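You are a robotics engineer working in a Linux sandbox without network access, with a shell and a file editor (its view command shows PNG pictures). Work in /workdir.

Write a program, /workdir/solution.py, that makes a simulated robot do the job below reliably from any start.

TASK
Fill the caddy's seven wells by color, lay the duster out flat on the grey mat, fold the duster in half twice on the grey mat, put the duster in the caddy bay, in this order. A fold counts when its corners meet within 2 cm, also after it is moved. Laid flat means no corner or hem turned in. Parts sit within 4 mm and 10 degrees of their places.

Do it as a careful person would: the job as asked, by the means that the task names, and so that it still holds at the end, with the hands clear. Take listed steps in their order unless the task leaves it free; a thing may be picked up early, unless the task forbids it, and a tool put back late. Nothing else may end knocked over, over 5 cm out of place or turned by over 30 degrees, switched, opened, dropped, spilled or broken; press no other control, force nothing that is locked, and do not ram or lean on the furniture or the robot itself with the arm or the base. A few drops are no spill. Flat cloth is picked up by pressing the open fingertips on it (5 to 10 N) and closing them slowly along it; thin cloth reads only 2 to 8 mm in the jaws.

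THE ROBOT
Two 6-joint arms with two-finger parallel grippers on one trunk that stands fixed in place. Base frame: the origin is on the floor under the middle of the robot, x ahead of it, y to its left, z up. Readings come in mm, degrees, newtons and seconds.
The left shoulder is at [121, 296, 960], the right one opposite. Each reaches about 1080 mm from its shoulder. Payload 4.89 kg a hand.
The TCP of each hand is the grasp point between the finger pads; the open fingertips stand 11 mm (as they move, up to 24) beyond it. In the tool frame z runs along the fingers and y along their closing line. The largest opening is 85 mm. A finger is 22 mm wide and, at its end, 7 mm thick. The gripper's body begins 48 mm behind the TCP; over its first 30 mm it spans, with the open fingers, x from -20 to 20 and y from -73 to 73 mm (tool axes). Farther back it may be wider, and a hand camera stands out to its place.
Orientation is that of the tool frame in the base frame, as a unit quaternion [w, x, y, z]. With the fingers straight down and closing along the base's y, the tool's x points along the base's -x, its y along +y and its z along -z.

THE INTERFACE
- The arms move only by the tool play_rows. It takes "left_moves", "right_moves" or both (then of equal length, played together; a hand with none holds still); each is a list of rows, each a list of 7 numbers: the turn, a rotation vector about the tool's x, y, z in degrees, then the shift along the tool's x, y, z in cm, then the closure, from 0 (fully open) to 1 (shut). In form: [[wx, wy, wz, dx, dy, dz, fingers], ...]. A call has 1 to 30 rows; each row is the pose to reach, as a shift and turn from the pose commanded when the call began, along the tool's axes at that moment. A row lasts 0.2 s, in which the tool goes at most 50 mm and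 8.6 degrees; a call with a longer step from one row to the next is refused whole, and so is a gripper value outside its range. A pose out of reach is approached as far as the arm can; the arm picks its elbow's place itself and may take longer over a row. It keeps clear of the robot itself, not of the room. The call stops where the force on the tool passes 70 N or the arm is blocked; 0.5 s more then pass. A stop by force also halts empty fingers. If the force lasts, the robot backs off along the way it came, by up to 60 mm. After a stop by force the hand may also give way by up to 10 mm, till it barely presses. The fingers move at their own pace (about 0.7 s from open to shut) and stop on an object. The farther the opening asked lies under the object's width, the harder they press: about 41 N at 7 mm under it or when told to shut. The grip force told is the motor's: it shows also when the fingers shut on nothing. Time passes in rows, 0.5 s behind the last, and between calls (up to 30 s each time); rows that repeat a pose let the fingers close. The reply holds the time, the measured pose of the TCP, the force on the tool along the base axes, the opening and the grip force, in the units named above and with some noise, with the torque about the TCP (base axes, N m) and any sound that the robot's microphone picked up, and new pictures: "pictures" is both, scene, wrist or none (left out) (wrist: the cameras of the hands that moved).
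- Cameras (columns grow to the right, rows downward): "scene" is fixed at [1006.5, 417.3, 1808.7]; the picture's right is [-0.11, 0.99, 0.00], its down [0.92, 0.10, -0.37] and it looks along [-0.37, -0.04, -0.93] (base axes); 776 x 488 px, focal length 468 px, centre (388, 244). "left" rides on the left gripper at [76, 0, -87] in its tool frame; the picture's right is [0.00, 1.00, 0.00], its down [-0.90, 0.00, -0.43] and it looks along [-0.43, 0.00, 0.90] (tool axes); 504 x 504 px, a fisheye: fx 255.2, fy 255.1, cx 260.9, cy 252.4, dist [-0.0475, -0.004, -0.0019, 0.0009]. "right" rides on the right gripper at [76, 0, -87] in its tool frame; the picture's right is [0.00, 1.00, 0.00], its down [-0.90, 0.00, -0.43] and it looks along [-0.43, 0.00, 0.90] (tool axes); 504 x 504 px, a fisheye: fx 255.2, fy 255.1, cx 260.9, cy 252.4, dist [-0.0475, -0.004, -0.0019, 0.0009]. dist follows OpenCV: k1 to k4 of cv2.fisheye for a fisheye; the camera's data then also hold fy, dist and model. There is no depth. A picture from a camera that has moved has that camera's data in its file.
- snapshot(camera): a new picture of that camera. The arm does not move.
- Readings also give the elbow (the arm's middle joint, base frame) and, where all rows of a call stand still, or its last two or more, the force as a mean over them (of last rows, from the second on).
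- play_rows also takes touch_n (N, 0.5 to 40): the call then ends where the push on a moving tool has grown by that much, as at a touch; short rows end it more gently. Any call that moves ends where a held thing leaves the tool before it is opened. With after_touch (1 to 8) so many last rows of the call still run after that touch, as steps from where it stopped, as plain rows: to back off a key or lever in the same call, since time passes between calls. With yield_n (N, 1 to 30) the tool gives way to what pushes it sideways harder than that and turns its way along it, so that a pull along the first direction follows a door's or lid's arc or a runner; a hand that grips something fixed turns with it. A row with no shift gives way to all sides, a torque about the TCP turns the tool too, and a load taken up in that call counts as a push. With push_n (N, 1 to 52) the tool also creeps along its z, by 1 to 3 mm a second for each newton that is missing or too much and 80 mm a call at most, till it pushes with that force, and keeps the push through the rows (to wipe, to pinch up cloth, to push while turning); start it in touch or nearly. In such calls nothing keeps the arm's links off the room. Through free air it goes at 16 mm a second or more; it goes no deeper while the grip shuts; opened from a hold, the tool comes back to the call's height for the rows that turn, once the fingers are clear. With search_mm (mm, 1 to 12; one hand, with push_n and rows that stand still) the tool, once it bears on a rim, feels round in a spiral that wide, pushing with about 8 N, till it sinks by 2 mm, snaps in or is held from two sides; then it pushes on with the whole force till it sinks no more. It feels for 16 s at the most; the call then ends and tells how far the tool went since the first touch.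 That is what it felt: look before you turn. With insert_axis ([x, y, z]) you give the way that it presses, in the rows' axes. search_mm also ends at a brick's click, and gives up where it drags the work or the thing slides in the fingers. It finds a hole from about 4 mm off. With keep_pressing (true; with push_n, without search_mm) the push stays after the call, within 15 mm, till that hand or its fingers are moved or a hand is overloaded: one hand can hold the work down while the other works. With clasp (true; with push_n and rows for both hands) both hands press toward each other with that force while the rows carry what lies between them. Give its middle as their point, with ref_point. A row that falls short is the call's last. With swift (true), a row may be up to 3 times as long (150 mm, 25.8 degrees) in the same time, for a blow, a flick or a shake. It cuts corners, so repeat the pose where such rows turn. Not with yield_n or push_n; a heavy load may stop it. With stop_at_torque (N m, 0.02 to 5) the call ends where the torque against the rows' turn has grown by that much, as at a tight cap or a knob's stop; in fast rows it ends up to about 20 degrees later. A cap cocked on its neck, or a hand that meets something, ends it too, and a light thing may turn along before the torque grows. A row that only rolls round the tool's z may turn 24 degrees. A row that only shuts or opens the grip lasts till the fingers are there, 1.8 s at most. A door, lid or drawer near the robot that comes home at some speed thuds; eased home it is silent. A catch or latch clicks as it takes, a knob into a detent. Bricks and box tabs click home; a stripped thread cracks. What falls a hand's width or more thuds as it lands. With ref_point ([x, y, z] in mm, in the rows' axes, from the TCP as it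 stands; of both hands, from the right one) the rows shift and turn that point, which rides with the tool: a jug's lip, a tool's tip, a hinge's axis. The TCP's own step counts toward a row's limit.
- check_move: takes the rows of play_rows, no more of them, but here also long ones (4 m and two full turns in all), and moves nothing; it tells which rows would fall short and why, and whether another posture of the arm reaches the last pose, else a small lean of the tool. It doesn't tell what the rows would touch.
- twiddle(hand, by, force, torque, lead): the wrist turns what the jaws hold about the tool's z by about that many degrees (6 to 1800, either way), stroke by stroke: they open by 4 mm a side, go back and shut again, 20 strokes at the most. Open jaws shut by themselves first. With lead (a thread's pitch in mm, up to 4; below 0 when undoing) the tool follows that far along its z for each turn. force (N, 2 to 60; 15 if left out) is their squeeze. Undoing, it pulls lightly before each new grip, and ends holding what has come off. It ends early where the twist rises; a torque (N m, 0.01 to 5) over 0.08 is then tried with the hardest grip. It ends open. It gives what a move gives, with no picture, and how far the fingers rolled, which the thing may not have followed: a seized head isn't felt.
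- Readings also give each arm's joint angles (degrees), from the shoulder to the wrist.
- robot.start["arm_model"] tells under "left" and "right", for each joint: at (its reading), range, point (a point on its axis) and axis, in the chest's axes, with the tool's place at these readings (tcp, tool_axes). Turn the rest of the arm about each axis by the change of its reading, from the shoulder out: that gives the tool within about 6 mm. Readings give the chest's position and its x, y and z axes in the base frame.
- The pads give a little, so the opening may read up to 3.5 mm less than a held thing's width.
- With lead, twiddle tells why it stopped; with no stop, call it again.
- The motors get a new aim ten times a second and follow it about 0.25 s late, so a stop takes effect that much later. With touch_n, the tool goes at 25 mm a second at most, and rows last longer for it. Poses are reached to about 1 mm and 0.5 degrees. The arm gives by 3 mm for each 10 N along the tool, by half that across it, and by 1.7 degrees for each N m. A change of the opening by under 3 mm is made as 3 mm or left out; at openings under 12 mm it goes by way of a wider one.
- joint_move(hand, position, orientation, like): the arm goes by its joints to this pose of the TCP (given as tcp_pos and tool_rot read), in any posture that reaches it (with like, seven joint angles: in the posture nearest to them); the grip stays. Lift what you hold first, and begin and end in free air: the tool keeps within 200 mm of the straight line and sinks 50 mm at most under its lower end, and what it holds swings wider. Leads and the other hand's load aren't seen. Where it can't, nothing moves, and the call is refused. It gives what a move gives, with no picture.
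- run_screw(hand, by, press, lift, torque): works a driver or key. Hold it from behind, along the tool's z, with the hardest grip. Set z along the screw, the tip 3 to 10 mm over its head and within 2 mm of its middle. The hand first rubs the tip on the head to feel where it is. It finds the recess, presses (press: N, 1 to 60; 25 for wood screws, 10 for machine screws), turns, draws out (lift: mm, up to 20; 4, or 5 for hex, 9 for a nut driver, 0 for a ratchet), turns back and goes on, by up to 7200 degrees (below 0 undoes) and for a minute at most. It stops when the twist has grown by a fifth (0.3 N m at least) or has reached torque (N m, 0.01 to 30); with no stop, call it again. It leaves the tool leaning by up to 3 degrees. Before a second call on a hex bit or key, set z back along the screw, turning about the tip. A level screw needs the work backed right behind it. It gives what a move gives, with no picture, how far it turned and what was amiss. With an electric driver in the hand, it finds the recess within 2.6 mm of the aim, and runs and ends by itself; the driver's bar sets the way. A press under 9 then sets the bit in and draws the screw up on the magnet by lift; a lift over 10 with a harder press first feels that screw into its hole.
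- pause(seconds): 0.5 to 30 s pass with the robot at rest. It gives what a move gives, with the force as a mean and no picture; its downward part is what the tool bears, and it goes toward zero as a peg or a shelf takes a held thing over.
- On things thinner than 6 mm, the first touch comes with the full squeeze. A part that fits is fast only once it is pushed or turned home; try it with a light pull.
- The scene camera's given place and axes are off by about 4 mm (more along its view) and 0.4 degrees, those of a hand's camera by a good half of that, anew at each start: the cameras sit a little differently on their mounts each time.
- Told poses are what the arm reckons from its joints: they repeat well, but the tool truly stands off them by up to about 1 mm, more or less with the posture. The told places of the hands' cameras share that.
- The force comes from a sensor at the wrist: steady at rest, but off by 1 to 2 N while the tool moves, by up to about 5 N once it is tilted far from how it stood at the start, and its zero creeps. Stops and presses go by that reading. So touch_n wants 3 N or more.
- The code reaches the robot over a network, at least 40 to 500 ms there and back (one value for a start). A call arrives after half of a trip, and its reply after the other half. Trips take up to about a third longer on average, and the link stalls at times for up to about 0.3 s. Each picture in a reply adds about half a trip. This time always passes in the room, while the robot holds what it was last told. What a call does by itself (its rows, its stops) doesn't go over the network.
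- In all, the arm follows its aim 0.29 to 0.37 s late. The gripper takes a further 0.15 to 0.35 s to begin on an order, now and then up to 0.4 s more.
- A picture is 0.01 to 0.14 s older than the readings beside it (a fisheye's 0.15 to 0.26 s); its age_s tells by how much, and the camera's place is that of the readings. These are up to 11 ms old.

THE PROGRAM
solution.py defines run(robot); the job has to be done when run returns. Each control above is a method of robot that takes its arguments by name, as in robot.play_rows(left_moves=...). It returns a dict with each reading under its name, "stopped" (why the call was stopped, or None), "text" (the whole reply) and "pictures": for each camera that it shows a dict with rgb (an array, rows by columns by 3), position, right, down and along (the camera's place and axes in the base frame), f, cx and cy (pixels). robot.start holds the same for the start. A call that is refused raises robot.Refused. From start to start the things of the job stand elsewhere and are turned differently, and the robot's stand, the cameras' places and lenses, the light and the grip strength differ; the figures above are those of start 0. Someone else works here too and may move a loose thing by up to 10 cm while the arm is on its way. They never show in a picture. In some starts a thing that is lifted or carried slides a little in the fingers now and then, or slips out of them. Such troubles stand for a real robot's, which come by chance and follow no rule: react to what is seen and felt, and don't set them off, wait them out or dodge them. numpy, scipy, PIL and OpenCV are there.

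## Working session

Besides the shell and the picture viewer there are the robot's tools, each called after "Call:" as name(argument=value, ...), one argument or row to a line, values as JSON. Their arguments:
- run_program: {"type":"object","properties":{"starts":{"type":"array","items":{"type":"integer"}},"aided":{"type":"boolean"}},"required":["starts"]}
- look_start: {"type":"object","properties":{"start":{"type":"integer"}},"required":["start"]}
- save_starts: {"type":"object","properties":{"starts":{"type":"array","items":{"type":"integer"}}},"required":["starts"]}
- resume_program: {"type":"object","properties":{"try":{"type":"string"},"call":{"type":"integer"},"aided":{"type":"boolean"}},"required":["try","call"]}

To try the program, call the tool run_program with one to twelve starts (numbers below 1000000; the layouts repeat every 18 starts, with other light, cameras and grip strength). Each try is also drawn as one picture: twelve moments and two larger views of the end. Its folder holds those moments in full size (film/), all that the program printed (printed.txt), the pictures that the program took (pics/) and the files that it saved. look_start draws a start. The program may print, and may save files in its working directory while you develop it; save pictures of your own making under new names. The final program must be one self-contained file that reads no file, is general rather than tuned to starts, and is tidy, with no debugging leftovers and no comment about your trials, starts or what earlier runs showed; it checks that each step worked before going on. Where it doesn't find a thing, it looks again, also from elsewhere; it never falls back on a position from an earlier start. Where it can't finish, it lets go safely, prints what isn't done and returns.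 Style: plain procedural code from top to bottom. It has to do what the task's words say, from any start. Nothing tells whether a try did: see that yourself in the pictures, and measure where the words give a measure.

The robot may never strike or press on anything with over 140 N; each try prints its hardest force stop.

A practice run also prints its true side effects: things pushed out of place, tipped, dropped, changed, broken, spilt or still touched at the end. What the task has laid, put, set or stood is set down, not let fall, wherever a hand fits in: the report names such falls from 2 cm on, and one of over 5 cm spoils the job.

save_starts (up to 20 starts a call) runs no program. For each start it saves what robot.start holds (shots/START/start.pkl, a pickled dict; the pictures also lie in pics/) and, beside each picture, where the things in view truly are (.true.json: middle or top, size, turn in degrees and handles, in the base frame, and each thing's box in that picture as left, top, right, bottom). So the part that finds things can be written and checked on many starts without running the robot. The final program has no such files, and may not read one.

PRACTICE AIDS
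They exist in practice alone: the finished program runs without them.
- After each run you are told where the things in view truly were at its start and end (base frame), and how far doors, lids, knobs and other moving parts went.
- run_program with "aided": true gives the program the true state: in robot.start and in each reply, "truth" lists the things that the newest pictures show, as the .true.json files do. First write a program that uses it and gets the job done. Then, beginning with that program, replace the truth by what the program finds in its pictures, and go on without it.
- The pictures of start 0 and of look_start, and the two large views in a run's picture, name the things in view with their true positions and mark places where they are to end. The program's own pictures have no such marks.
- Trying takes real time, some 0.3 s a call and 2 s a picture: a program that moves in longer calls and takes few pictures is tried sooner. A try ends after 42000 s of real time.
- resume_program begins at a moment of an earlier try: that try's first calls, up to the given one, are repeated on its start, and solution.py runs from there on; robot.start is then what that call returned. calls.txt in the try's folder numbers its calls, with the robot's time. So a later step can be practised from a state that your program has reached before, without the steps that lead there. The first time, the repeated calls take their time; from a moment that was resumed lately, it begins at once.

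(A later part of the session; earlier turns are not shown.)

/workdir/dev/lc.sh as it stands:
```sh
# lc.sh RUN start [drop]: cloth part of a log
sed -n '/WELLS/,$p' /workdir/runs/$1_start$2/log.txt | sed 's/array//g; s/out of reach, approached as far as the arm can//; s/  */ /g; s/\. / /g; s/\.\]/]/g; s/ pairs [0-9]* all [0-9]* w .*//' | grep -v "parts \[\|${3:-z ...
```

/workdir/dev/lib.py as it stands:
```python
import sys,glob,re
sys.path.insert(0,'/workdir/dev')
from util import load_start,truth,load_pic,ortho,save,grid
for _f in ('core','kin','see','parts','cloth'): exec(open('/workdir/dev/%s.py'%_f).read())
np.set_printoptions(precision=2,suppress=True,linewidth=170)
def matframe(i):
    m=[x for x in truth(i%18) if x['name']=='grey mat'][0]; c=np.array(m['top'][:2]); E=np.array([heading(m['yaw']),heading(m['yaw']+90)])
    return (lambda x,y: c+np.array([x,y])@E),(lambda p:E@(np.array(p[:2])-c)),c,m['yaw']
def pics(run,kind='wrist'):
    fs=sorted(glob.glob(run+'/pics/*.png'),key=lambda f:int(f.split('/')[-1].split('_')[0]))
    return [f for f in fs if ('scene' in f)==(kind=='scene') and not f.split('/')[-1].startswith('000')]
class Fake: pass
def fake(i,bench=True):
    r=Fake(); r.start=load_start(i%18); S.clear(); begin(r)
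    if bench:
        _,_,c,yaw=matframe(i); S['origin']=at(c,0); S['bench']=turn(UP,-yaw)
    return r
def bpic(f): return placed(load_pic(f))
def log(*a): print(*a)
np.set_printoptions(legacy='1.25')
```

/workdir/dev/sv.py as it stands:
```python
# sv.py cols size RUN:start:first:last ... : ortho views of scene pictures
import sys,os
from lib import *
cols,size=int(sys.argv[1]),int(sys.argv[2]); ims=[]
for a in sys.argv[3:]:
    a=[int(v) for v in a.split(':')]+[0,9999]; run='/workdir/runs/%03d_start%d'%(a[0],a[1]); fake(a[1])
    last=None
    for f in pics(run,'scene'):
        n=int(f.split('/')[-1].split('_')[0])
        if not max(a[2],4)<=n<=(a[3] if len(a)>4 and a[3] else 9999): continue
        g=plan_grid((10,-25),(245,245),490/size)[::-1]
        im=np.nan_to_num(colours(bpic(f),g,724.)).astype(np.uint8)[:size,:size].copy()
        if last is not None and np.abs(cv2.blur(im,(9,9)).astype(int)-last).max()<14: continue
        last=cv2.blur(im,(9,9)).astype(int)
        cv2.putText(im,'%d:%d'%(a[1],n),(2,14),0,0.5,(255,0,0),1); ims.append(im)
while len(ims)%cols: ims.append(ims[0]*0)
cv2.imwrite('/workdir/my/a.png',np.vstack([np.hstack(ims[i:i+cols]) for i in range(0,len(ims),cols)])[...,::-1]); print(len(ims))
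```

Call:
run_program(
  starts=[100,101,102,103,104,105,106,107,108,109,110,111],
  aided=true,
)

```text
start 100: the program ran to its end; ended at 1449 s after 567 calls; force stops 0; side effects: none; picture: runs/104_start100/film.png
truly, at the start (base frame, mm): paint pot middle [1065.0, -381.0, 746.0], turned 90.0 degrees; paint pot middle [1067.0, -164.0, 746.0], turned -118.0 degrees; paint pot middle [944.0, -281.0, 746.0], turned -90.0 degrees; wax stick middle [845.0, -281.0, 745.0], turned -37.0 degrees; wax stick middle [864.0, -209.0, 745.0], turned -16.0 degrees; wax stick middle [821.0, -357.0, 745.0], turned 4.0 degrees; wax stick middle [968.0, -348.0, 745.0], turned -57.0 degrees; duster middle [652.0, -273.0, 734.0], its own corners [[615.0, -212.0, 721.0], [559.0, -262.0, 720.0], [769.0, -301.0, 721.0], [726.0, -175.0, 721.0]], 34% lying open; grey mat top [798.0, 25.0, 722.0], turned -90.0 degrees; caddy bay top [686.0, -483.0, 726.0], turned -90.0 degrees; touch-up caddy middle [748.0, -483.0, 738.0], turned -90.0 degrees; work shorts middle [768.0, 380.0, 746.0], its own corners (two of the hem, then the upper outer ends) [[845.0, 352.0, 721.0], [668.0, 344.0, 721.0], [779.0, 384.0, 741.0], [789.0, 355.0, 748.0]], the middle of its top edge [840.0, 339.0, 744.0], 21% lying open
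truly, at the end (base frame, mm): paint pot middle [881.0, -415.0, 752.0], turned 71.0 degrees; paint pot middle [881.0, -484.0, 752.0], turned -161.0 degrees; paint pot middle [880.0, -550.0, 752.0], turned -107.0 degrees; wax stick middle [817.0, -408.0, 751.0], turned -49.0 degrees; wax stick middle [817.0, -458.0, 751.0], turned -34.0 degrees; wax stick middle [816.0, -507.0, 751.0], turned -8.0 degrees; wax stick middle [817.0, -557.0, 751.0], turned -75.0 degrees; duster middle [748.0, 28.0, 723.0], its own corners [[893.0, 174.0, 728.0], [885.0, -118.0, 729.0], [597.0, -111.0, 727.0], [602.0, 172.0, 734.0]], 99% lying open; grey mat top [798.0, 25.0, 722.0], turned -90.0 degrees; caddy bay top [686.0, -483.0, 726.0], turned -90.0 degrees; touch-up caddy middle [748.0, -483.0, 738.0], turned -90.0 degrees
Not done: the duster does not lie flat

start 101: the program ran to its end; ended at 871 s after 399 calls; force stops 0; side effects: none; picture: runs/104_start101/film.png
truly, at the start (base frame, mm): paint pot middle [878.0, 428.0, 746.0], turned -40.0 degrees; paint pot middle [924.0, 493.0, 746.0], turned 109.0 degrees; paint pot middle [976.0, 416.0, 746.0], turned 28.0 degrees; wax stick middle [830.0, 451.0, 745.0], turned 123.0 degrees; wax stick middle [1029.0, 340.0, 745.0], turned 178.0 degrees; wax stick middle [796.0, 419.0, 745.0], turned 172.0 degrees; wax stick middle [864.0, 327.0, 745.0], turned -44.0 degrees; duster middle [693.0, 249.0, 733.0], its own corners [[626.0, 272.0, 721.0], [609.0, 181.0, 721.0], [793.0, 318.0, 722.0], [709.0, 378.0, 722.0]], 37% lying open; grey mat top [582.0, 547.0, 722.0], turned -45.0 degrees; caddy bay top [862.0, 108.0, 726.0], turned -45.0 degrees
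truly, at the end (base frame, mm): paint pot middle [951.0, 294.0, 752.0], turned -46.0 degrees; paint pot middle [999.0, 246.0, 752.0], turned 136.0 degrees; paint pot middle [1048.0, 198.0, 752.0], turned 26.0 degrees; wax stick middle [901.0, 253.0, 751.0], turned 112.0 degrees; wax stick middle [937.0, 219.0, 751.0], turned 172.0 degrees; wax stick middle [972.0, 184.0, 751.0], turned 172.0 degrees; wax stick middle [1007.0, 148.0, 751.0], turned -57.0 degrees; duster middle [865.0, 112.0, 729.0], its own corners [[870.0, 211.0, 727.0], [864.0, 210.0, 730.0], [862.0, 210.0, 730.0], [859.0, 210.0, 732.0]], 26% lying open; grey mat top [582.0, 547.0, 722.0], turned -45.0 degrees; caddy bay top [862.0, 108.0, 726.0], turned -45.0 degrees; folded work shorts middle [71.0, 1007.0, 744.0], turned -44.0 degrees; folded work shorts middle [63.0, 1006.0, 728.0], turned -46.0 degrees; work shorts middle [310.0, 776.0, 746.0], its own corners (two of the hem, then the upper outer ends) [[384.0, 811.0, 721.0], [265.0, 680.0, 721.0], [314.0, 787.0, 741.0], [342.0, 773.0, 748.0]], the middle of its top edge [389.0, 798.0, 744.0], 21% lying open

start 102: the program ran to its end; ended at 1094 s after 499 calls; force stops 0; side effects: none; picture: runs/104_start102/film.png
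truly, at the start (base frame, mm): paint pot middle [1041.0, -430.0, 746.0], turned -14.0 degrees; paint pot middle [968.0, -416.0, 746.0], turned 100.0 degrees; paint pot middle [967.0, -336.0, 746.0], turned -107.0 degrees; wax stick middle [985.0, -276.0, 745.0], turned -5.0 degrees; wax stick middle [842.0, -351.0, 745.0], turned -118.0 degrees; wax stick middle [900.0, -352.0, 745.0], turned 67.0 degrees; wax stick middle [842.0, -272.0, 745.0], turned -175.0 degrees; duster middle [660.0, -335.0, 734.0], its own corners [[606.0, -266.0, 721.0], [552.0, -324.0, 721.0], [778.0, -352.0, 722.0], [774.0, -263.0, 722.0]], 36% lying open; grey mat top [798.0, -25.0, 722.0], turned -90.0 degrees; caddy bay top [686.0, -533.0, 726.0], turned -90.0 degrees; touch-up caddy middle [748.0, -533.0, 738.0], turned -90.0 degrees
truly, at the end (base frame, mm): paint pot middle [880.0, -466.0, 752.0], turned -20.0 degrees; paint pot middle [880.0, -532.0, 752.0], turned 104.0 degrees; paint pot middle [879.0, -601.0, 752.0], turned -125.0 degrees; wax stick middle [815.0, -458.0, 751.0], turned -23.0 degrees; wax stick middle [815.0, -508.0, 751.0], turned -131.0 degrees; wax stick middle [816.0, -558.0, 751.0], turned 49.0 degrees; wax stick middle [815.0, -608.0, 751.0], turned 161.0 degrees; duster middle [797.0, 25.0, 741.0], its own corners [[749.0, -20.0, 723.0], [800.0, 28.0, 723.0], [775.0, -17.0, 761.0], [799.0, 34.0, 724.0]], 20% lying open; grey mat top [798.0, -25.0, 722.0], turned -90.0 degrees; caddy bay top [686.0, -533.0, 726.0], turned -90.0 degrees; work shorts middle [768.0, 330.0, 746.0], its own corners (two of the hem, then the upper outer ends) [[845.0, 302.0, 721.0], [668.0, 294.0, 721.0], [779.0, 334.0, 741.0], [789.0, 305.0, 748.0]], the middle of its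 top edge [840.0, 289.0, 744.0], 21% lying open
Not done: the duster does not lie flat

start 103: the program ran to its end; ended at 984 s after 451 calls; force stops 0; side effects: none; picture: runs/104_start103/film.png
truly, at the start (base frame, mm): paint pot middle [918.0, 485.0, 746.0], turned 63.0 degrees; paint pot middle [1020.0, 386.0, 746.0], turned 161.0 degrees; paint pot middle [913.0, 379.0, 746.0], turned 136.0 degrees; wax stick middle [814.0, 363.0, 745.0], turned -50.0 degrees; wax stick middle [863.0, 449.0, 745.0], turned 92.0 degrees; wax stick middle [769.0, 385.0, 745.0], turned -51.0 degrees; wax stick middle [809.0, 424.0, 745.0], turned -178.0 degrees; duster middle [693.0, 235.0, 735.0], its own corners [[622.0, 258.0, 721.0], [614.0, 168.0, 720.0], [805.0, 282.0, 722.0], [725.0, 358.0, 722.0]], 35% lying open; grey mat top [582.0, 547.0, 722.0], turned -45.0 degrees; caddy bay top [862.0, 108.0, 726.0], turned -45.0 degrees; work shorts middle [310.0, 776.0, 746.0], its own corners (two of the hem, then the upper outer ends) [[384.0, 811.0, 721.0], [265.0, 680.0, 721.0], [314.0, 787.0, 741.0], [342.0, 773.0, 748.0]], the middle of its top edge [389.0, 799.0, 744.0], 21% lying open; touch-up caddy middle [906.0, 152.0, 738.0], turned -45.0 degrees
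truly, at the end (base frame, mm): paint pot middle [952.0, 294.0, 752.0], turned 51.0 degrees; paint pot middle [1001.0, 246.0, 752.0], turned 149.0 degrees; paint pot middle [1048.0, 199.0, 752.0], turned 130.0 degrees; wax stick middle [902.0, 253.0, 751.0], turned -56.0 degrees; wax stick middle [938.0, 217.0, 751.0], turned 72.0 degrees; wax stick middle [972.0, 183.0, 751.0], turned -69.0 degrees; wax stick middle [1008.0, 147.0, 751.0], turned 158.0 degrees; duster middle [614.0, 383.0, 734.0], its own corners [[723.0, 337.0, 723.0], [613.0, 316.0, 722.0], [533.0, 546.0, 733.0], [680.0, 340.0, 721.0]], 25% lying open; grey mat top [582.0, 547.0, 722.0], turned -45.0 degrees; caddy bay top [863.0, 108.0, 726.0], turned -45.0 degrees; touch-up caddy middle [906.0, 152.0, 738.0], turned -45.0 degrees
Not done: the duster does not lie flat

start 104: the program ran to its end; ended at 636 s after 307 calls; force stops 0; side effects: none; picture: runs/104_start104/film.png
truly, at the start (base frame, mm): paint pot middle [988.0, -287.0, 746.0], turned 8.0 degrees; paint pot middle [1055.0, -306.0, 746.0], turned -9.0 degrees; paint pot middle [923.0, -250.0, 746.0], turned -110.0 degrees; wax stick middle [827.0, -295.0, 745.0], turned -34.0 degrees; wax stick middle [942.0, -407.0, 745.0], turned 156.0 degrees; wax stick middle [900.0, -335.0, 745.0], turned -41.0 degrees; wax stick middle [866.0, -264.0, 745.0], turned -91.0 degrees; duster middle [675.0, -315.0, 734.0], its own corners [[666.0, -255.0, 721.0], [585.0, -308.0, 720.0], [796.0, -339.0, 721.0], [762.0, -219.0, 725.0]], 34% lying open; grey mat top [798.0, -25.0, 722.0], turned -90.0 degrees; caddy bay top [686.0, -533.0, 726.0], turned -90.0 degrees
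truly, at the end (base frame, mm): paint pot middle [880.0, -464.0, 752.0], turned -4.0 degrees; paint pot middle [880.0, -533.0, 752.0], turned -33.0 degrees; paint pot middle [880.0, -600.0, 752.0], turned -134.0 degrees; wax stick middle [816.0, -457.0, 751.0], turned -45.0 degrees; wax stick middle [817.0, -507.0, 751.0], turned 150.0 degrees; wax stick middle [816.0, -558.0, 751.0], turned -59.0 degrees; wax stick middle [816.0, -608.0, 751.0], turned -115.0 degrees; duster middle [689.0, -533.0, 729.0], its own corners [[762.0, -463.0, 733.0], [757.0, -468.0, 738.0], [761.0, -469.0, 727.0], [760.0, -466.0, 727.0]], 25% lying open; grey mat top [798.0, -25.0, 722.0], turned -90.0 degrees; caddy bay top [686.0, -533.0, 726.0], turned -90.0 degrees

start 105: the program ran to its end; ended at 592 s after 249 calls; force stops 0; side effects: none; picture: runs/104_start105/film.png
truly, at the start (base frame, mm): paint pot middle [890.0, -378.0, 746.0], turned -28.0 degrees; paint pot middle [978.0, -368.0, 746.0], turned 137.0 degrees; paint pot middle [961.0, -300.0, 746.0], turned 168.0 degrees; wax stick middle [1068.0, -219.0, 745.0], turned 138.0 degrees; wax stick middle [936.0, -242.0, 745.0], turned -168.0 degrees; wax stick middle [1013.0, -471.0, 745.0], turned -151.0 degrees; wax stick middle [836.0, -300.0, 745.0], turned -41.0 degrees; duster middle [681.0, -345.0, 735.0], its own corners [[651.0, -284.0, 721.0], [570.0, -345.0, 721.0], [791.0, -365.0, 721.0], [773.0, -251.0, 722.0]], 35% lying open; grey mat top [798.0, -25.0, 722.0], turned -90.0 degrees; caddy bay top [686.0, -533.0, 726.0], turned -90.0 degrees; work shorts middle [768.0, 330.0, 746.0], its own corners (two of the hem, then the upper outer ends) [[845.0, 302.0, 721.0],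 [668.0, 294.0, 721.0], [779.0, 334.0, 741.0], [789.0, 305.0, 748.0]], the middle of its top edge [840.0, 289.0, 744.0], 21% lying open; touch-up caddy middle [748.0, -533.0, 738.0], turned -90.0 degrees
truly, at the end (base frame, mm): paint pot middle [880.0, -466.0, 752.0], turned -34.0 degrees; paint pot middle [880.0, -534.0, 752.0], turned 125.0 degrees; paint pot middle [879.0, -601.0, 752.0], turned 150.0 degrees; wax stick middle [815.0, -458.0, 751.0], turned 140.0 degrees; wax stick middle [815.0, -508.0, 751.0], turned 173.0 degrees; wax stick middle [816.0, -558.0, 751.0], turned -164.0 degrees; wax stick middle [817.0, -609.0, 751.0], turned -66.0 degrees; duster middle [687.0, -542.0, 728.0], its own corners [[759.0, -475.0, 733.0], [755.0, -474.0, 728.0], [759.0, -471.0, 729.0], [755.0, -469.0, 730.0]], 27% lying open; grey mat top [798.0, -25.0, 722.0], turned -90.0 degrees; caddy bay top [686.0, -533.0, 726.0], turned -90.0 degrees; touch-up caddy middle [748.0, -533.0, 738.0], turned -90.0 degrees

start 106: the program ran to its end; ended at 1367 s after 600 calls; force stops 0; side effects: none; picture: runs/104_start106/film.png
truly, at the start (base frame, mm): paint pot middle [891.0, -264.0, 746.0], turned 147.0 degrees; paint pot middle [972.0, -308.0, 746.0], turned -97.0 degrees; paint pot middle [1021.0, -219.0, 746.0], turned 138.0 degrees; wax stick middle [950.0, -381.0, 745.0], turned -38.0 degrees; wax stick middle [960.0, -441.0, 745.0], turned 1.0 degrees; wax stick middle [875.0, -202.0, 745.0], turned -125.0 degrees; wax stick middle [955.0, -223.0, 745.0], turned -73.0 degrees; duster middle [698.0, -271.0, 735.0], its own corners [[681.0, -230.0, 721.0], [599.0, -257.0, 721.0], [819.0, -298.0, 721.0], [796.0, -195.0,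 721.0]], 33% lying open; grey mat top [798.0, 25.0, 722.0], turned -90.0 degrees; caddy bay top [686.0, -483.0, 726.0], turned -90.0 degrees; work shorts middle [768.0, 380.0, 746.0], its own corners (two of the hem, then the upper outer ends) [[845.0, 352.0, 721.0], [668.0, 344.0, 721.0], [779.0, 384.0, 741.0], [789.0, 355.0, 748.0]], the middle of its top edge [840.0, 339.0, 744.0], 21% lying open; touch-up caddy middle [748.0, -483.0, 738.0], turned -90.0 degrees
truly, at the end (base frame, mm): paint pot middle [880.0, -415.0, 752.0], turned 137.0 degrees; paint pot middle [879.0, -483.0, 752.0], turned -108.0 degrees; paint pot middle [880.0, -551.0, 752.0], turned 112.0 degrees; wax stick middle [816.0, -408.0, 751.0], turned -38.0 degrees; wax stick middle [815.0, -459.0, 751.0], turned -6.0 degrees; wax stick middle [815.0, -508.0, 751.0], turned -140.0 degrees; wax stick middle [815.0, -558.0, 751.0], turned -97.0 degrees; duster middle [688.0, -490.0, 729.0], its own corners [[768.0, -437.0, 736.0], [754.0, -417.0, 727.0], [754.0, -412.0, 730.0], [746.0, -412.0, 731.0]], 28% lying open; grey mat top [798.0, 25.0, 722.0], turned -90.0 degrees; caddy bay top [686.0, -483.0, 726.0], turned -90.0 degrees; touch-up caddy middle [748.0, -483.0, 738.0], turned -90.0 degrees
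Not done: the duster is not folded and in the bay

start 107: the program ran to its end; ended at 864 s after 347 calls; force stops 0; side effects: none; picture: runs/104_start107/film.png
truly, at the start (base frame, mm): paint pot middle [833.0, 389.0, 746.0], turned -99.0 degrees; paint pot middle [912.0, 368.0, 746.0], turned 2.0 degrees; paint pot middle [917.0, 500.0, 746.0], turned -123.0 degrees; wax stick middle [863.0, 464.0, 745.0], turned -153.0 degrees; wax stick middle [904.0, 440.0, 745.0], turned -104.0 degrees; wax stick middle [1037.0, 457.0, 745.0], turned 47.0 degrees; wax stick middle [991.0, 475.0, 745.0], turned 53.0 degrees; duster middle [696.0, 246.0, 734.0], its own corners [[641.0, 277.0, 721.0], [607.0, 188.0, 721.0], [794.0, 305.0, 722.0], [713.0, 374.0, 722.0]], 35% lying open; grey mat top [582.0, 547.0, 722.0], turned -45.0 degrees; caddy bay top [862.0, 108.0, 726.0], turned -45.0 degrees; work shorts middle [310.0, 776.0, 746.0], its own corners (two of the hem, then the upper outer ends) [[384.0, 811.0, 721.0], [265.0, 680.0, 721.0], [314.0, 787.0, 741.0], [342.0, 773.0, 748.0]], the middle of its top edge [389.0, 798.0, 744.0], 21% lying open
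truly, at the end (base frame, mm): paint pot middle [949.0, 293.0, 752.0], turned -97.0 degrees; paint pot middle [1000.0, 245.0, 752.0], turned -4.0 degrees; paint pot middle [1048.0, 198.0, 752.0], turned -136.0 degrees; wax stick middle [901.0, 252.0, 751.0], turned -165.0 degrees; wax stick middle [936.0, 217.0, 751.0], turned -122.0 degrees; wax stick middle [972.0, 183.0, 751.0], turned 32.0 degrees; wax stick middle [1007.0, 147.0, 751.0], turned 36.0 degrees; duster middle [668.0, 400.0, 739.0], its own corners [[743.0, 346.0, 721.0], [685.0, 460.0, 726.0], [529.0, 498.0, 740.0], [711.0, 446.0, 723.0]], 28% lying open; grey mat top [582.0, 547.0, 722.0], turned -45.0 degrees; caddy bay top [862.0, 108.0, 726.0], turned -45.0 degrees; touch-up caddy middle [906.0, 152.0, 738.0], turned -45.0 degrees
Not done: the duster does not lie flat

start 108: the program ran to its end; ended at 1396 s after 586 calls; force stops 0; side effects: none; picture: runs/104_start108/film.png
truly, at the start (base frame, mm): paint pot middle [902.0, 544.0, 746.0], turned -174.0 degrees; paint pot middle [1018.0, 430.0, 746.0], turned 88.0 degrees; paint pot middle [834.0, 450.0, 746.0], turned -53.0 degrees; wax stick middle [976.0, 555.0, 745.0], turned -111.0 degrees; wax stick middle [899.0, 426.0, 745.0], turned 79.0 degrees; wax stick middle [957.0, 597.0, 745.0], turned 116.0 degrees; wax stick middle [907.0, 341.0, 745.0], turned 9.0 degrees; duster middle [750.0, 270.0, 736.0], its own corners [[678.0, 295.0, 721.0], [650.0, 208.0, 721.0], [849.0, 327.0, 722.0], [785.0, 398.0, 722.0]], 35% lying open; grey mat top [582.0, 547.0, 722.0], turned -45.0 degrees; caddy bay top [862.0, 108.0, 726.0], turned -45.0 degrees; work shorts middle [310.0, 776.0, 746.0], its own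 corners (two of the hem, then the upper outer ends) [[384.0, 811.0, 721.0], [265.0, 680.0, 721.0], [314.0, 787.0, 741.0], [342.0, 773.0, 748.0]], the middle of its top edge [389.0, 798.0, 744.0], 21% lying open
truly, at the end (base frame, mm): paint pot middle [951.0, 294.0, 752.0], turned 168.0 degrees; paint pot middle [999.0, 245.0, 752.0], turned 82.0 degrees; paint pot middle [1047.0, 197.0, 752.0], turned -65.0 degrees; wax stick middle [901.0, 252.0, 751.0], turned -147.0 degrees; wax stick middle [936.0, 217.0, 751.0], turned 60.0 degrees; wax stick middle [971.0, 182.0, 751.0], turned 68.0 degrees; wax stick middle [1007.0, 147.0, 751.0], turned -2.0 degrees; duster middle [538.0, 517.0, 724.0], its own corners [[548.0, 315.0, 723.0], [732.0, 538.0, 731.0], [521.0, 722.0, 724.0], [354.0, 492.0, 735.0]], 95% lying open; grey mat top [582.0, 547.0, 722.0], turned -45.0 degrees; caddy bay top [862.0, 108.0, 726.0], turned -45.0 degrees; folded work shorts middle [71.0, 1007.0, 744.0], turned -44.0 degrees; folded work shorts middle [63.0, 1006.0, 728.0], turned -46.0 degrees
Not done: the duster does not lie flat

start 109: the program ran to its end; ended at 1261 s after 538 calls; force stops 0; side effects: none; picture: runs/104_start109/film.png
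truly, at the start (base frame, mm): paint pot middle [1038.0, -258.0, 746.0], turned 143.0 degrees; paint pot middle [924.0, -332.0, 746.0], turned -59.0 degrees; paint pot middle [851.0, -309.0, 746.0], turned 107.0 degrees; wax stick middle [900.0, -214.0, 745.0], turned -147.0 degrees; wax stick middle [949.0, -224.0, 745.0], turned -159.0 degrees; wax stick middle [1002.0, -322.0, 745.0], turned 23.0 degrees; wax stick middle [954.0, -394.0, 745.0], turned -109.0 degrees; duster middle [661.0, -273.0, 737.0], its own corners [[633.0, -238.0, 721.0], [553.0, -273.0, 721.0], [793.0, -291.0, 721.0], [759.0, -189.0, 722.0]], 32% lying open; grey mat top [798.0, 25.0, 722.0], turned -90.0 degrees; caddy bay top [686.0, -483.0, 726.0], turned -90.0 degrees; touch-up caddy middle [748.0, -483.0, 738.0], turned -90.0 degrees; work shorts middle [768.0, 380.0, 746.0], its own corners (two of the hem, then the upper outer ends) [[845.0, 352.0, 721.0], [668.0, 344.0, 721.0], [779.0, 384.0, 741.0], [789.0, 355.0, 748.0]], the middle of its top edge [840.0, 339.0, 744.0], 21% lying open
truly, at the end (base frame, mm): paint pot middle [881.0, -415.0, 752.0], turned 125.0 degrees; paint pot middle [880.0, -483.0, 752.0], turned -70.0 degrees; paint pot middle [881.0, -551.0, 752.0], turned 95.0 degrees; wax stick middle [816.0, -407.0, 751.0], turned -159.0 degrees; wax stick middle [816.0, -457.0, 751.0], turned -170.0 degrees; wax stick middle [816.0, -507.0, 751.0], turned 11.0 degrees; wax stick middle [817.0, -558.0, 751.0], turned -121.0 degrees; duster middle [762.0, 8.0, 738.0], its own corners [[792.0, -40.0, 723.0], [791.0, 154.0, 723.0], [803.0, -100.0, 725.0], [687.0, -129.0, 723.0]], 33% lying open; grey mat top [798.0, 25.0, 722.0], turned -90.0 degrees; caddy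 bay top [686.0, -483.0, 726.0], turned -90.0 degrees; work shorts middle [768.0, 380.0, 746.0], its own corners (two of the hem, then the upper outer ends) [[845.0, 352.0, 721.0], [668.0, 344.0, 721.0], [779.0, 384.0, 741.0], [789.0, 355.0, 748.0]], the middle of its top edge [840.0, 339.0, 744.0], 21% lying open
Not done: the duster does not lie flat

start 110: the program ran to its end; ended at 1184 s after 495 calls; force stops 0; side effects: none; picture: runs/104_start110/film.png
truly, at the start (base frame, mm): paint pot middle [976.0, 505.0, 746.0], turned -54.0 degrees; paint pot middle [882.0, 413.0, 746.0], turned -129.0 degrees; paint pot middle [1037.0, 422.0, 746.0], turned 6.0 degrees; wax stick middle [801.0, 396.0, 745.0], turned -110.0 degrees; wax stick middle [822.0, 462.0, 745.0], turned 156.0 degrees; wax stick middle [890.0, 506.0, 745.0], turned -163.0 degrees; wax stick middle [864.0, 334.0, 745.0], turned 61.0 degrees; duster middle [702.0, 249.0, 734.0], its own corners [[645.0, 282.0, 721.0], [618.0, 176.0, 721.0], [809.0, 311.0, 722.0], [704.0, 382.0, 722.0]], 36% lying open; grey mat top [582.0, 547.0, 722.0], turned -45.0 degrees; caddy bay top [862.0, 108.0, 726.0], turned -45.0 degrees
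truly, at the end (base frame, mm): paint pot middle [951.0, 294.0, 752.0], turned -66.0 degrees; paint pot middle [999.0, 246.0, 752.0], turned -141.0 degrees; paint pot middle [1047.0, 198.0, 752.0], turned 0.0 degrees; wax stick middle [901.0, 253.0, 751.0], turned -122.0 degrees; wax stick middle [937.0, 218.0, 751.0], turned 139.0 degrees; wax stick middle [973.0, 182.0, 751.0], turned 173.0 degrees; wax stick middle [1007.0, 147.0, 751.0], turned 50.0 degrees; duster middle [863.0, 106.0, 729.0], its own corners [[857.0, 207.0, 729.0], [854.0, 205.0, 730.0], [851.0, 205.0, 730.0], [866.0, 200.0, 730.0]], 26% lying open; grey mat top [582.0, 547.0, 722.0], turned -45.0 degrees; caddy bay top [862.0, 108.0, 726.0], turned -45.0 degrees; folded work shorts middle [71.0, 1007.0, 744.0], turned -44.0 degrees; folded work shorts middle [63.0, 1006.0, 728.0], turned -46.0 degrees; work shorts middle [310.0, 776.0, 746.0], its own corners (two of the hem, then the upper outer ends) [[384.0, 811.0, 721.0], [265.0, 680.0, 721.0], [314.0, 787.0, 741.0], [342.0, 773.0, 748.0]], the middle of its top edge [389.0, 798.0, 744.0], 21% lying open

start 111: the program ran to its end; ended at 1357 s after 601 calls; force stops 0; side effects: none; picture: runs/104_start111/film.png
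truly, at the start (base frame, mm): paint pot middle [931.0, -249.0, 746.0], turned -151.0 degrees; paint pot middle [926.0, -325.0, 746.0], turned 73.0 degrees; paint pot middle [1018.0, -252.0, 746.0], turned 13.0 degrees; wax stick middle [869.0, -263.0, 745.0], turned -116.0 degrees; wax stick middle [827.0, -264.0, 745.0], turned -18.0 degrees; wax stick middle [1026.0, -364.0, 745.0], turned 45.0 degrees; wax stick middle [830.0, -346.0, 745.0], turned -105.0 degrees; duster middle [654.0, -272.0, 735.0], its own corners [[638.0, -208.0, 721.0], [557.0, -256.0, 721.0], [773.0, -309.0, 721.0], [727.0, -180.0, 722.0]], 32% lying open; grey mat top [798.0, 25.0, 722.0], turned -90.0 degrees; caddy bay top [686.0, -483.0, 726.0], turned -90.0 degrees; touch-up caddy middle [748.0, -483.0, 738.0], turned -90.0 degrees
truly, at the end (base frame, mm): paint pot middle [879.0, -484.0, 752.0], turned 61.0 degrees; paint pot middle [879.0, -552.0, 752.0], turned -14.0 degrees; wax stick middle [815.0, -509.0, 751.0], turned 33.0 degrees; wax stick middle [816.0, -558.0, 751.0], turned -123.0 degrees; duster middle [776.0, 22.0, 724.0], its own corners [[635.0, 169.0, 723.0], [647.0, -119.0, 730.0], [899.0, -127.0, 723.0], [901.0, 161.0, 732.0]], 90% lying open; grey mat top [798.0, 25.0, 722.0], turned -90.0 degrees; work shorts middle [768.0, 380.0, 746.0], its own corners (two of the hem, then the upper outer ends) [[845.0, 352.0, 721.0], [668.0, 344.0, 721.0], [779.0, 384.0, 741.0], [789.0, 355.0, 748.0]], the middle of its top edge [840.0, 339.0, 744.0], 21% lying open; touch-up caddy middle [748.0, -483.0, 738.0], turned -90.0 degrees
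Not done: the duster does not lie flat
```

```bash
cd /workdir/dev; for s in 100 108; do echo == $s; sh lc.sh 104 $s 'corner \|ironed\|taut\|gathered' | cut -c1-125; done
```

```text
== 100
 202 WELLS
 207 true_bench [-1.1 -4.66] -0.24 0.93
 214 TRUE survey (237,-182,-1) (287,-239,-2) (327,-29,-1) (201,-71,-1) top 47.0 open 0.34
 214 drag [203.09 -73.81] 44.51799053016335 70.0
 246 TRUE survey (60,-197,1) (170,-110,1) (34,28,1) (-140,-36,1) top 39.0 open 0.5
 246 lay 6.5 [18 62] [-127 7] [ 0 -1] True
 332 TRUE survey (-106,28,0) (110,35,9) (115,-224,0) (-119,-198,1) top 33.0 open 0.74
 332 lay 3.8 [ 112 -221] [109 33] [ 0 -1] True
 413 TRUE survey (-121,100,1) (-115,-152,16) (150,-69,19) (141,67,1) top 28.0 open 0.72
 413 lay 4.1 [-121 96] [-114 -165] [0 1] True
 497 TRUE survey (-137,113,8) (122,118,8) (68,-89,1) (-105,-172,3) top 25.0 open 0.81
 497 lay 2.8 [-140 111] [-102 -172] [0 1] True
 576 TRUE survey (-133,113,1) (-123,-160,14) (140,-186,1) (149,109,6) top 14.0 open 0.98
 576 flat? 0.947 [292 288 292 293] [11.7 2.4 3.2 23.4] 16.0
 576 lay 2.8 [146 107] [-132 110] [ 0 -1] True
 656 TRUE survey (-144,-186,6) (-126,93,0) (146,98,12) (139,-198,2) top 18.0 open 0.98
 656 flat? 0.951 [291 296 291 289] [ 2.1 8.5 20.4 3.2] 14.4
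 656 lay 2.7 [-142 -186] [ 137 -196] [0 1] True
 738 TRUE survey (-142,114,6) (-138,-161,16) (129,-195,1) (134,102,2) top 16.0 open 0.97
 738 flat? 0.946 [288 288 294 295] [ 9.9 7.3 1.4 24.7] 15.8
 738 lay 4.1 [131 99] [-143 110] [ 0 -1] True
 819 TRUE survey (-146,-189,5) (-119,89,2) (163,67,10) (132,-215,1) top 15.0 open 0.97
 819 flat? 0.942 [292 293 286 293] [11.4 6.3 16.7 4.4] 13.8
 819 lay 6.9 [-146 -187] [ 140 -209] [0 1] True
 898 TRUE survey (-102,136,6) (-76,-141,20) (194,-107,1) (176,125,1) top 31.0 open 0.87
 898 lay 6.4 [175 120] [-103 132] [ 0 -1] True
 979 TRUE survey (-135,-195,7) (-115,96,1) (158,84,11) (139,-207,11) top 14.0 open 0.97
 979 flat? 0.942 [298 294 282 285] [10.7 7.5 16.7 2.3] 10.6
 979 lay 3.7 [-133 -195] [ 140 -205] [0 1] True
1056 TRUE survey (-132,116,1) (-109,-162,20) (167,-148,1) (134,140,12) top 20.0 open 0.96
1056 flat? 0.935 [295 287 284 295] [ 9.9 11.5 10.2 21.4] 16.7
1056 lay 7.8 [133 136] [-129 104] [ 0 -1] True
1132 TRUE survey (-151,-201,8) (-146,84,1) (138,84,14) (134,-210,1) top 14.0 open 0.98
1132 flat? 0.951 [293 296 292 285] [ 3.2 9.5 14.1 0.4] 10.7
1132 lay 3.3 [ 132 -207] [135 83] [0 1] True
1216 TRUE survey (-129,-176,3) (146,-137,19) (140,121,1) (-143,115,8) top 19.0 open 0.95
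1216 flat? 0.93 [278 293 292 292] [20.5 3.6 3.1 6.8] 15.0
1216 lay 3.6 [141 123] [-146 113] [ 0 -1] True
1293 TRUE survey (-105,99,4) (161,37,1) (132,-205,20) (-144,-190,8) top 22.0 open 0.94
1293 flat? 0.911 [283 293 299 274] [12.2 21.8 7.1 5 ] 15.8
1293 lay 7.8 [155 45] [-105 95] [ 0 -1] True
1375 TRUE survey (-117,-188,1) (154,-188,16) (174,90,1) (-120,106,1) top 16.0 open 0.98
1375 flat? 0.955 [298 294 292 287] [15.8 9.8 5.8 8.9] 14.0
1375 lay 6.0 [170 85] [-119 102] [ 0 -1] True
1449 TROUBLE the duster does not lie flat
1449 END 5515.211970090866
== 108
 184 WELLS
 189 true_bench [-6.18 0.06] -0.02 0.85
 194 TRUE survey (248,-106,-1) (289,-187,-1) (346,38,0) (250,43,0) top 51.0 open 0.35
 194 drag [249.1 36.33] -88.90955596642532 70.0
 227 TRUE survey (38,-184,1) (220,-92,-1) (94,169,1) (-127,16,1) top 44.0 open 0.79
 227 lay 2.4 [ 36 -186] [216 -96] [-1 -0] True
 308 TRUE survey (-34,-177,2) (-146,90,4) (94,152,7) (171,-129,3) top 13.0 open 0.88
 308 lay 2.9 [ 166 -135] [ 92 147] [-1 -0] True
 385 TRUE survey (130,-190,1) (116,106,1) (-178,72,1) (-140,-182,1) top 22.0 open 0.92
 385 flat? 0.922 [300 307 295 248] [ 6.9 5 11.8 10.1] 8.4
 385 lay 1.9 [ 127 -193] [113 100] [-1 -0] True
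 472 TRUE survey (-104,-199,1) (-166,88,10) (119,121,14) (157,-164,1) top 14.0 open 0.97
 472 flat? 0.965 [298 304 298 278] [ 7.5 12.1 4.4 12.5] 10.3
 472 lay 3.9 [ 153 -168] [118 115] [-1 -0] True
 551 TRUE survey (134,-195,1) (124,102,1) (-171,84,1) (-136,-194,15) top 15.0 open 0.98
 551 flat? 0.975 [301 300 290 290] [ 8.8 3.6 3.8 13 ] 9.2
 551 lay 2.5 [ 132 -197] [122 96] [-1 -0] True
 627 TRUE survey (-126,-199,14) (-173,78,8) (112,131,6) (154,-161,1) top 15.0 open 0.98
 627 flat? 0.981 [300 297 292 295] [ 6.5 7.2 4.1 10.7] 7.2
 627 lay 2.6 [ 150 -166] [109 125] [-1 -0] True
 705 TRUE survey (172,-160,1) (124,131,9) (-167,82,5) (-119,-203,11) top 12.0 open 1.0
 705 flat? 0.999 [300 295 297 299] [3.1 8 1.2 1.1] 5.5
 705 lay 3.8 [ 169 -164] [119 127] [-1 -0] True
 781 TRUE survey (-108,-203,9) (-166,72,1) (115,147,4) (179,-144,1) top 12.0 open 0.99
 781 flat? 0.999 [289 301 304 296] [ 0.6 3.9 4.7 12.2] 6.8
 781 lay 2.7 [ 176 -148] [113 140] [-1 -0] True
 860 TRUE survey (168,-153,1) (119,133,9) (-166,79,6) (-103,-202,10) top 15.0 open 0.97
 860 flat? 0.966 [302 300 293 279] [ 6 13.6 0.6 0.3] 9.0
 860 lay 6.8 [-169 74] [-106 -209] [-1 -0] False
 913 TRUE survey (159,-155,1) (114,130,9) (-129,91,1) (-80,-198,1) top 26.0 open 0.86
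 913 lay 4.2 [ 156 -164] [111 129] [-1 -0] True
 993 TRUE survey (-129,-198,14) (-178,73,3) (109,123,1) (141,-171,1) top 16.0 open 0.96
 993 flat? 0.962 [301 299 287 289] [9.5 6 9.1 9.9] 10.4
 993 lay 6.0 [ 135 -178] [107 117] [-1 -0] True
1078 TRUE survey (144,-175,1) (113,112,11) (-168,84,6) (-117,-187,12) top 13.0 open 0.95
1078 flat? 0.951 [298 301 293 279] [ 9.8 11.5 3.3 21.6] 15.3
1078 lay 6.9 [ 138 -181] [114 108] [-1 -0] True
1161 TRUE survey (-127,-202,13) (-186,67,5) (94,141,2) (147,-145,1) top 16.0 open 0.97
1161 flat? 0.976 [301 291 295 294] [15.9 4.7 3.6 4.8] 11.0
1161 lay 7.2 [ 142 -151] [ 92 135] [-1 -0] True
1240 TRUE survey (142,-184,1) (112,104,12) (-175,77,4) (-131,-189,14) top 18.0 open 0.96
1240 flat? 0.962 [302 286 292 294] [ 3 13.7 5.3 21.3] 13.7
1240 lay 5.6 [ 140 -187] [115 98] [-1 -0] True
1258 GATHER CUT clock: 1258.7 left_tcp_pos: [698.3, 547.4, 746.9] left_tool_rot: [0.003, -0.431, 0.903, -0.002] left_force: [
1320 TRUE survey (-121,-194,8) (-167,79,1) (113,147,4) (162,-137,1) top 15.0 open 0.98
1320 flat? 0.984 [300 304 296 287] [14.4 5.4 13.6 1.4] 9.2
1320 lay 4.1 [ 156 -144] [111 140] [-1 -0] True
1384 SHORT stopped in row 4 (right hand): the held thing left the tool; the comma []
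1396 TROUBLE the duster does not lie flat
1396 END 4916.480877161026
```

```bash
cd /workdir/dev; python3 sv.py 9 200 104:100 104:108
```

```text
36
```

View /workdir/my/a.png

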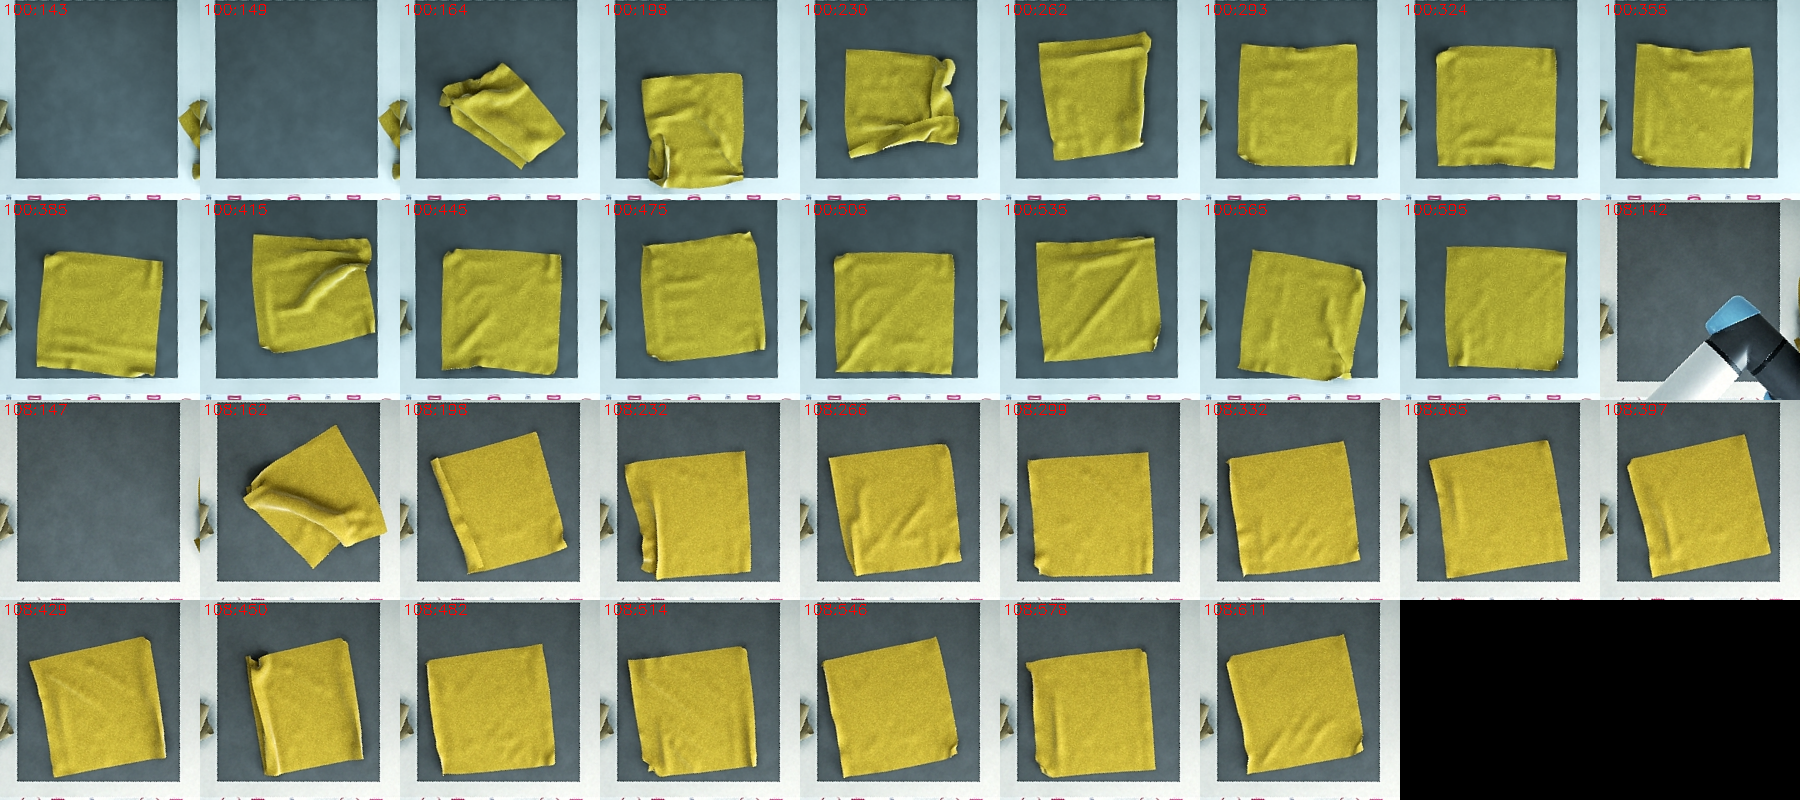

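```bash
cd /workdir/dev; cat wv.py; ls /workdir/runs/104_start100/pics | grep png | tr '\n' ' ' | cut -c1-1800
```

```text
# wv.py cols size RUN:start:n,n,n ... : raw pictures
import sys,glob,cv2,numpy as np
cols,size=int(sys.argv[1]),int(sys.argv[2]); ims=[]
for a in sys.argv[3:]:
    r,s,ns=a.split(':')
    ns=range(*map(int,ns.split('-'))) if '-' in ns else map(int,ns.split(','))
    for n in ns:
        for f in glob.glob('/workdir/runs/%03d_start%s/pics/%03d_*.png'%(int(r),s,n)):
            im=cv2.imread(f)
            if 'scene' in f and len(a.split('-'))>1: continue
            im=cv2.resize(im[:,144:632] if 'scene' in f else im[20:420,55:455],(size,size),interpolation=cv2.INTER_AREA)
            cv2.putText(im,s+':'+f.split('/')[-1][:-4],(2,14),0,0.5,(0,0,255),1); ims.append(im)
while len(ims)%cols: ims.append(ims[0]*0)
cv2.imwrite('/workdir/my/a.png',np.vstack([np.hstack(ims[i:i+cols]) for i in range(0,len(ims),cols)])); print(len(ims))
000_left.png 000_right.png 000_scene.png 005_right.png 008_right.png 012_right.png 015_right.png 019_right.png 028_right.png 037_right.png 046_right.png 055_right.png 065_right.png 074_right.png 083_right.png 092_right.png 100_right.png 109_right.png 117_right.png 125_right.png 134_right.png 142_right.png 143_scene.png 146_right.png 149_scene.png 152_right.png 164_scene.png 167_left.png 171_right.png 198_scene.png 201_left.png 204_right.png 230_scene.png 233_left.png 236_right.png 262_scene.png 265_left.png 268_right.png 293_scene.png 296_left.png 299_right.png 324_scene.png 327_left.png 330_right.png 355_scene.png 358_left.png 361_right.png 385_scene.png 388_left.png 391_right.png 415_scene.png 418_left.png 421_right.png 445_scene.png 448_left.png 451_right.png 475_scene.png 478_left.png 481_right.png 505_scene.png 508_left.png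 511_right.png 535_scene.png 538_left.png 541_right.png 565_scene.png 568_left.png 571_right.png 595_scene.png 598_left.png 601_right.png 
```

```bash
cd /workdir/dev; cat > t13.py <<'EOF'
from lib import *
import sys
ims=[]
for a in sys.argv[1:]:
    r,s,ns=a.split(':')
    for n in ns.split(','):
        f=glob.glob('/workdir/runs/%s_start%s/pics/%03d_*.png'%(r,s,int(n)))[0]
        im=cv2.imread(f)[150:330,170:350]
        im=cv2.resize(im,(360,360),interpolation=cv2.INTER_CUBIC); cv2.putText(im,s+':'+n,(2,14),0,0.5,(0,0,255),1); ims.append(im)
while len(ims)%5: ims.append(ims[0]*0)
cv2.imwrite('/workdir/my/a.png',np.vstack([np.hstack(ims[i:i+5]) for i in range(0,len(ims),5)]))
EOF
python3 t13.py 104:100:152,167,171,201,204,233,236,265,268,327,330,388,391,538,541
```

```text
(no output)
```

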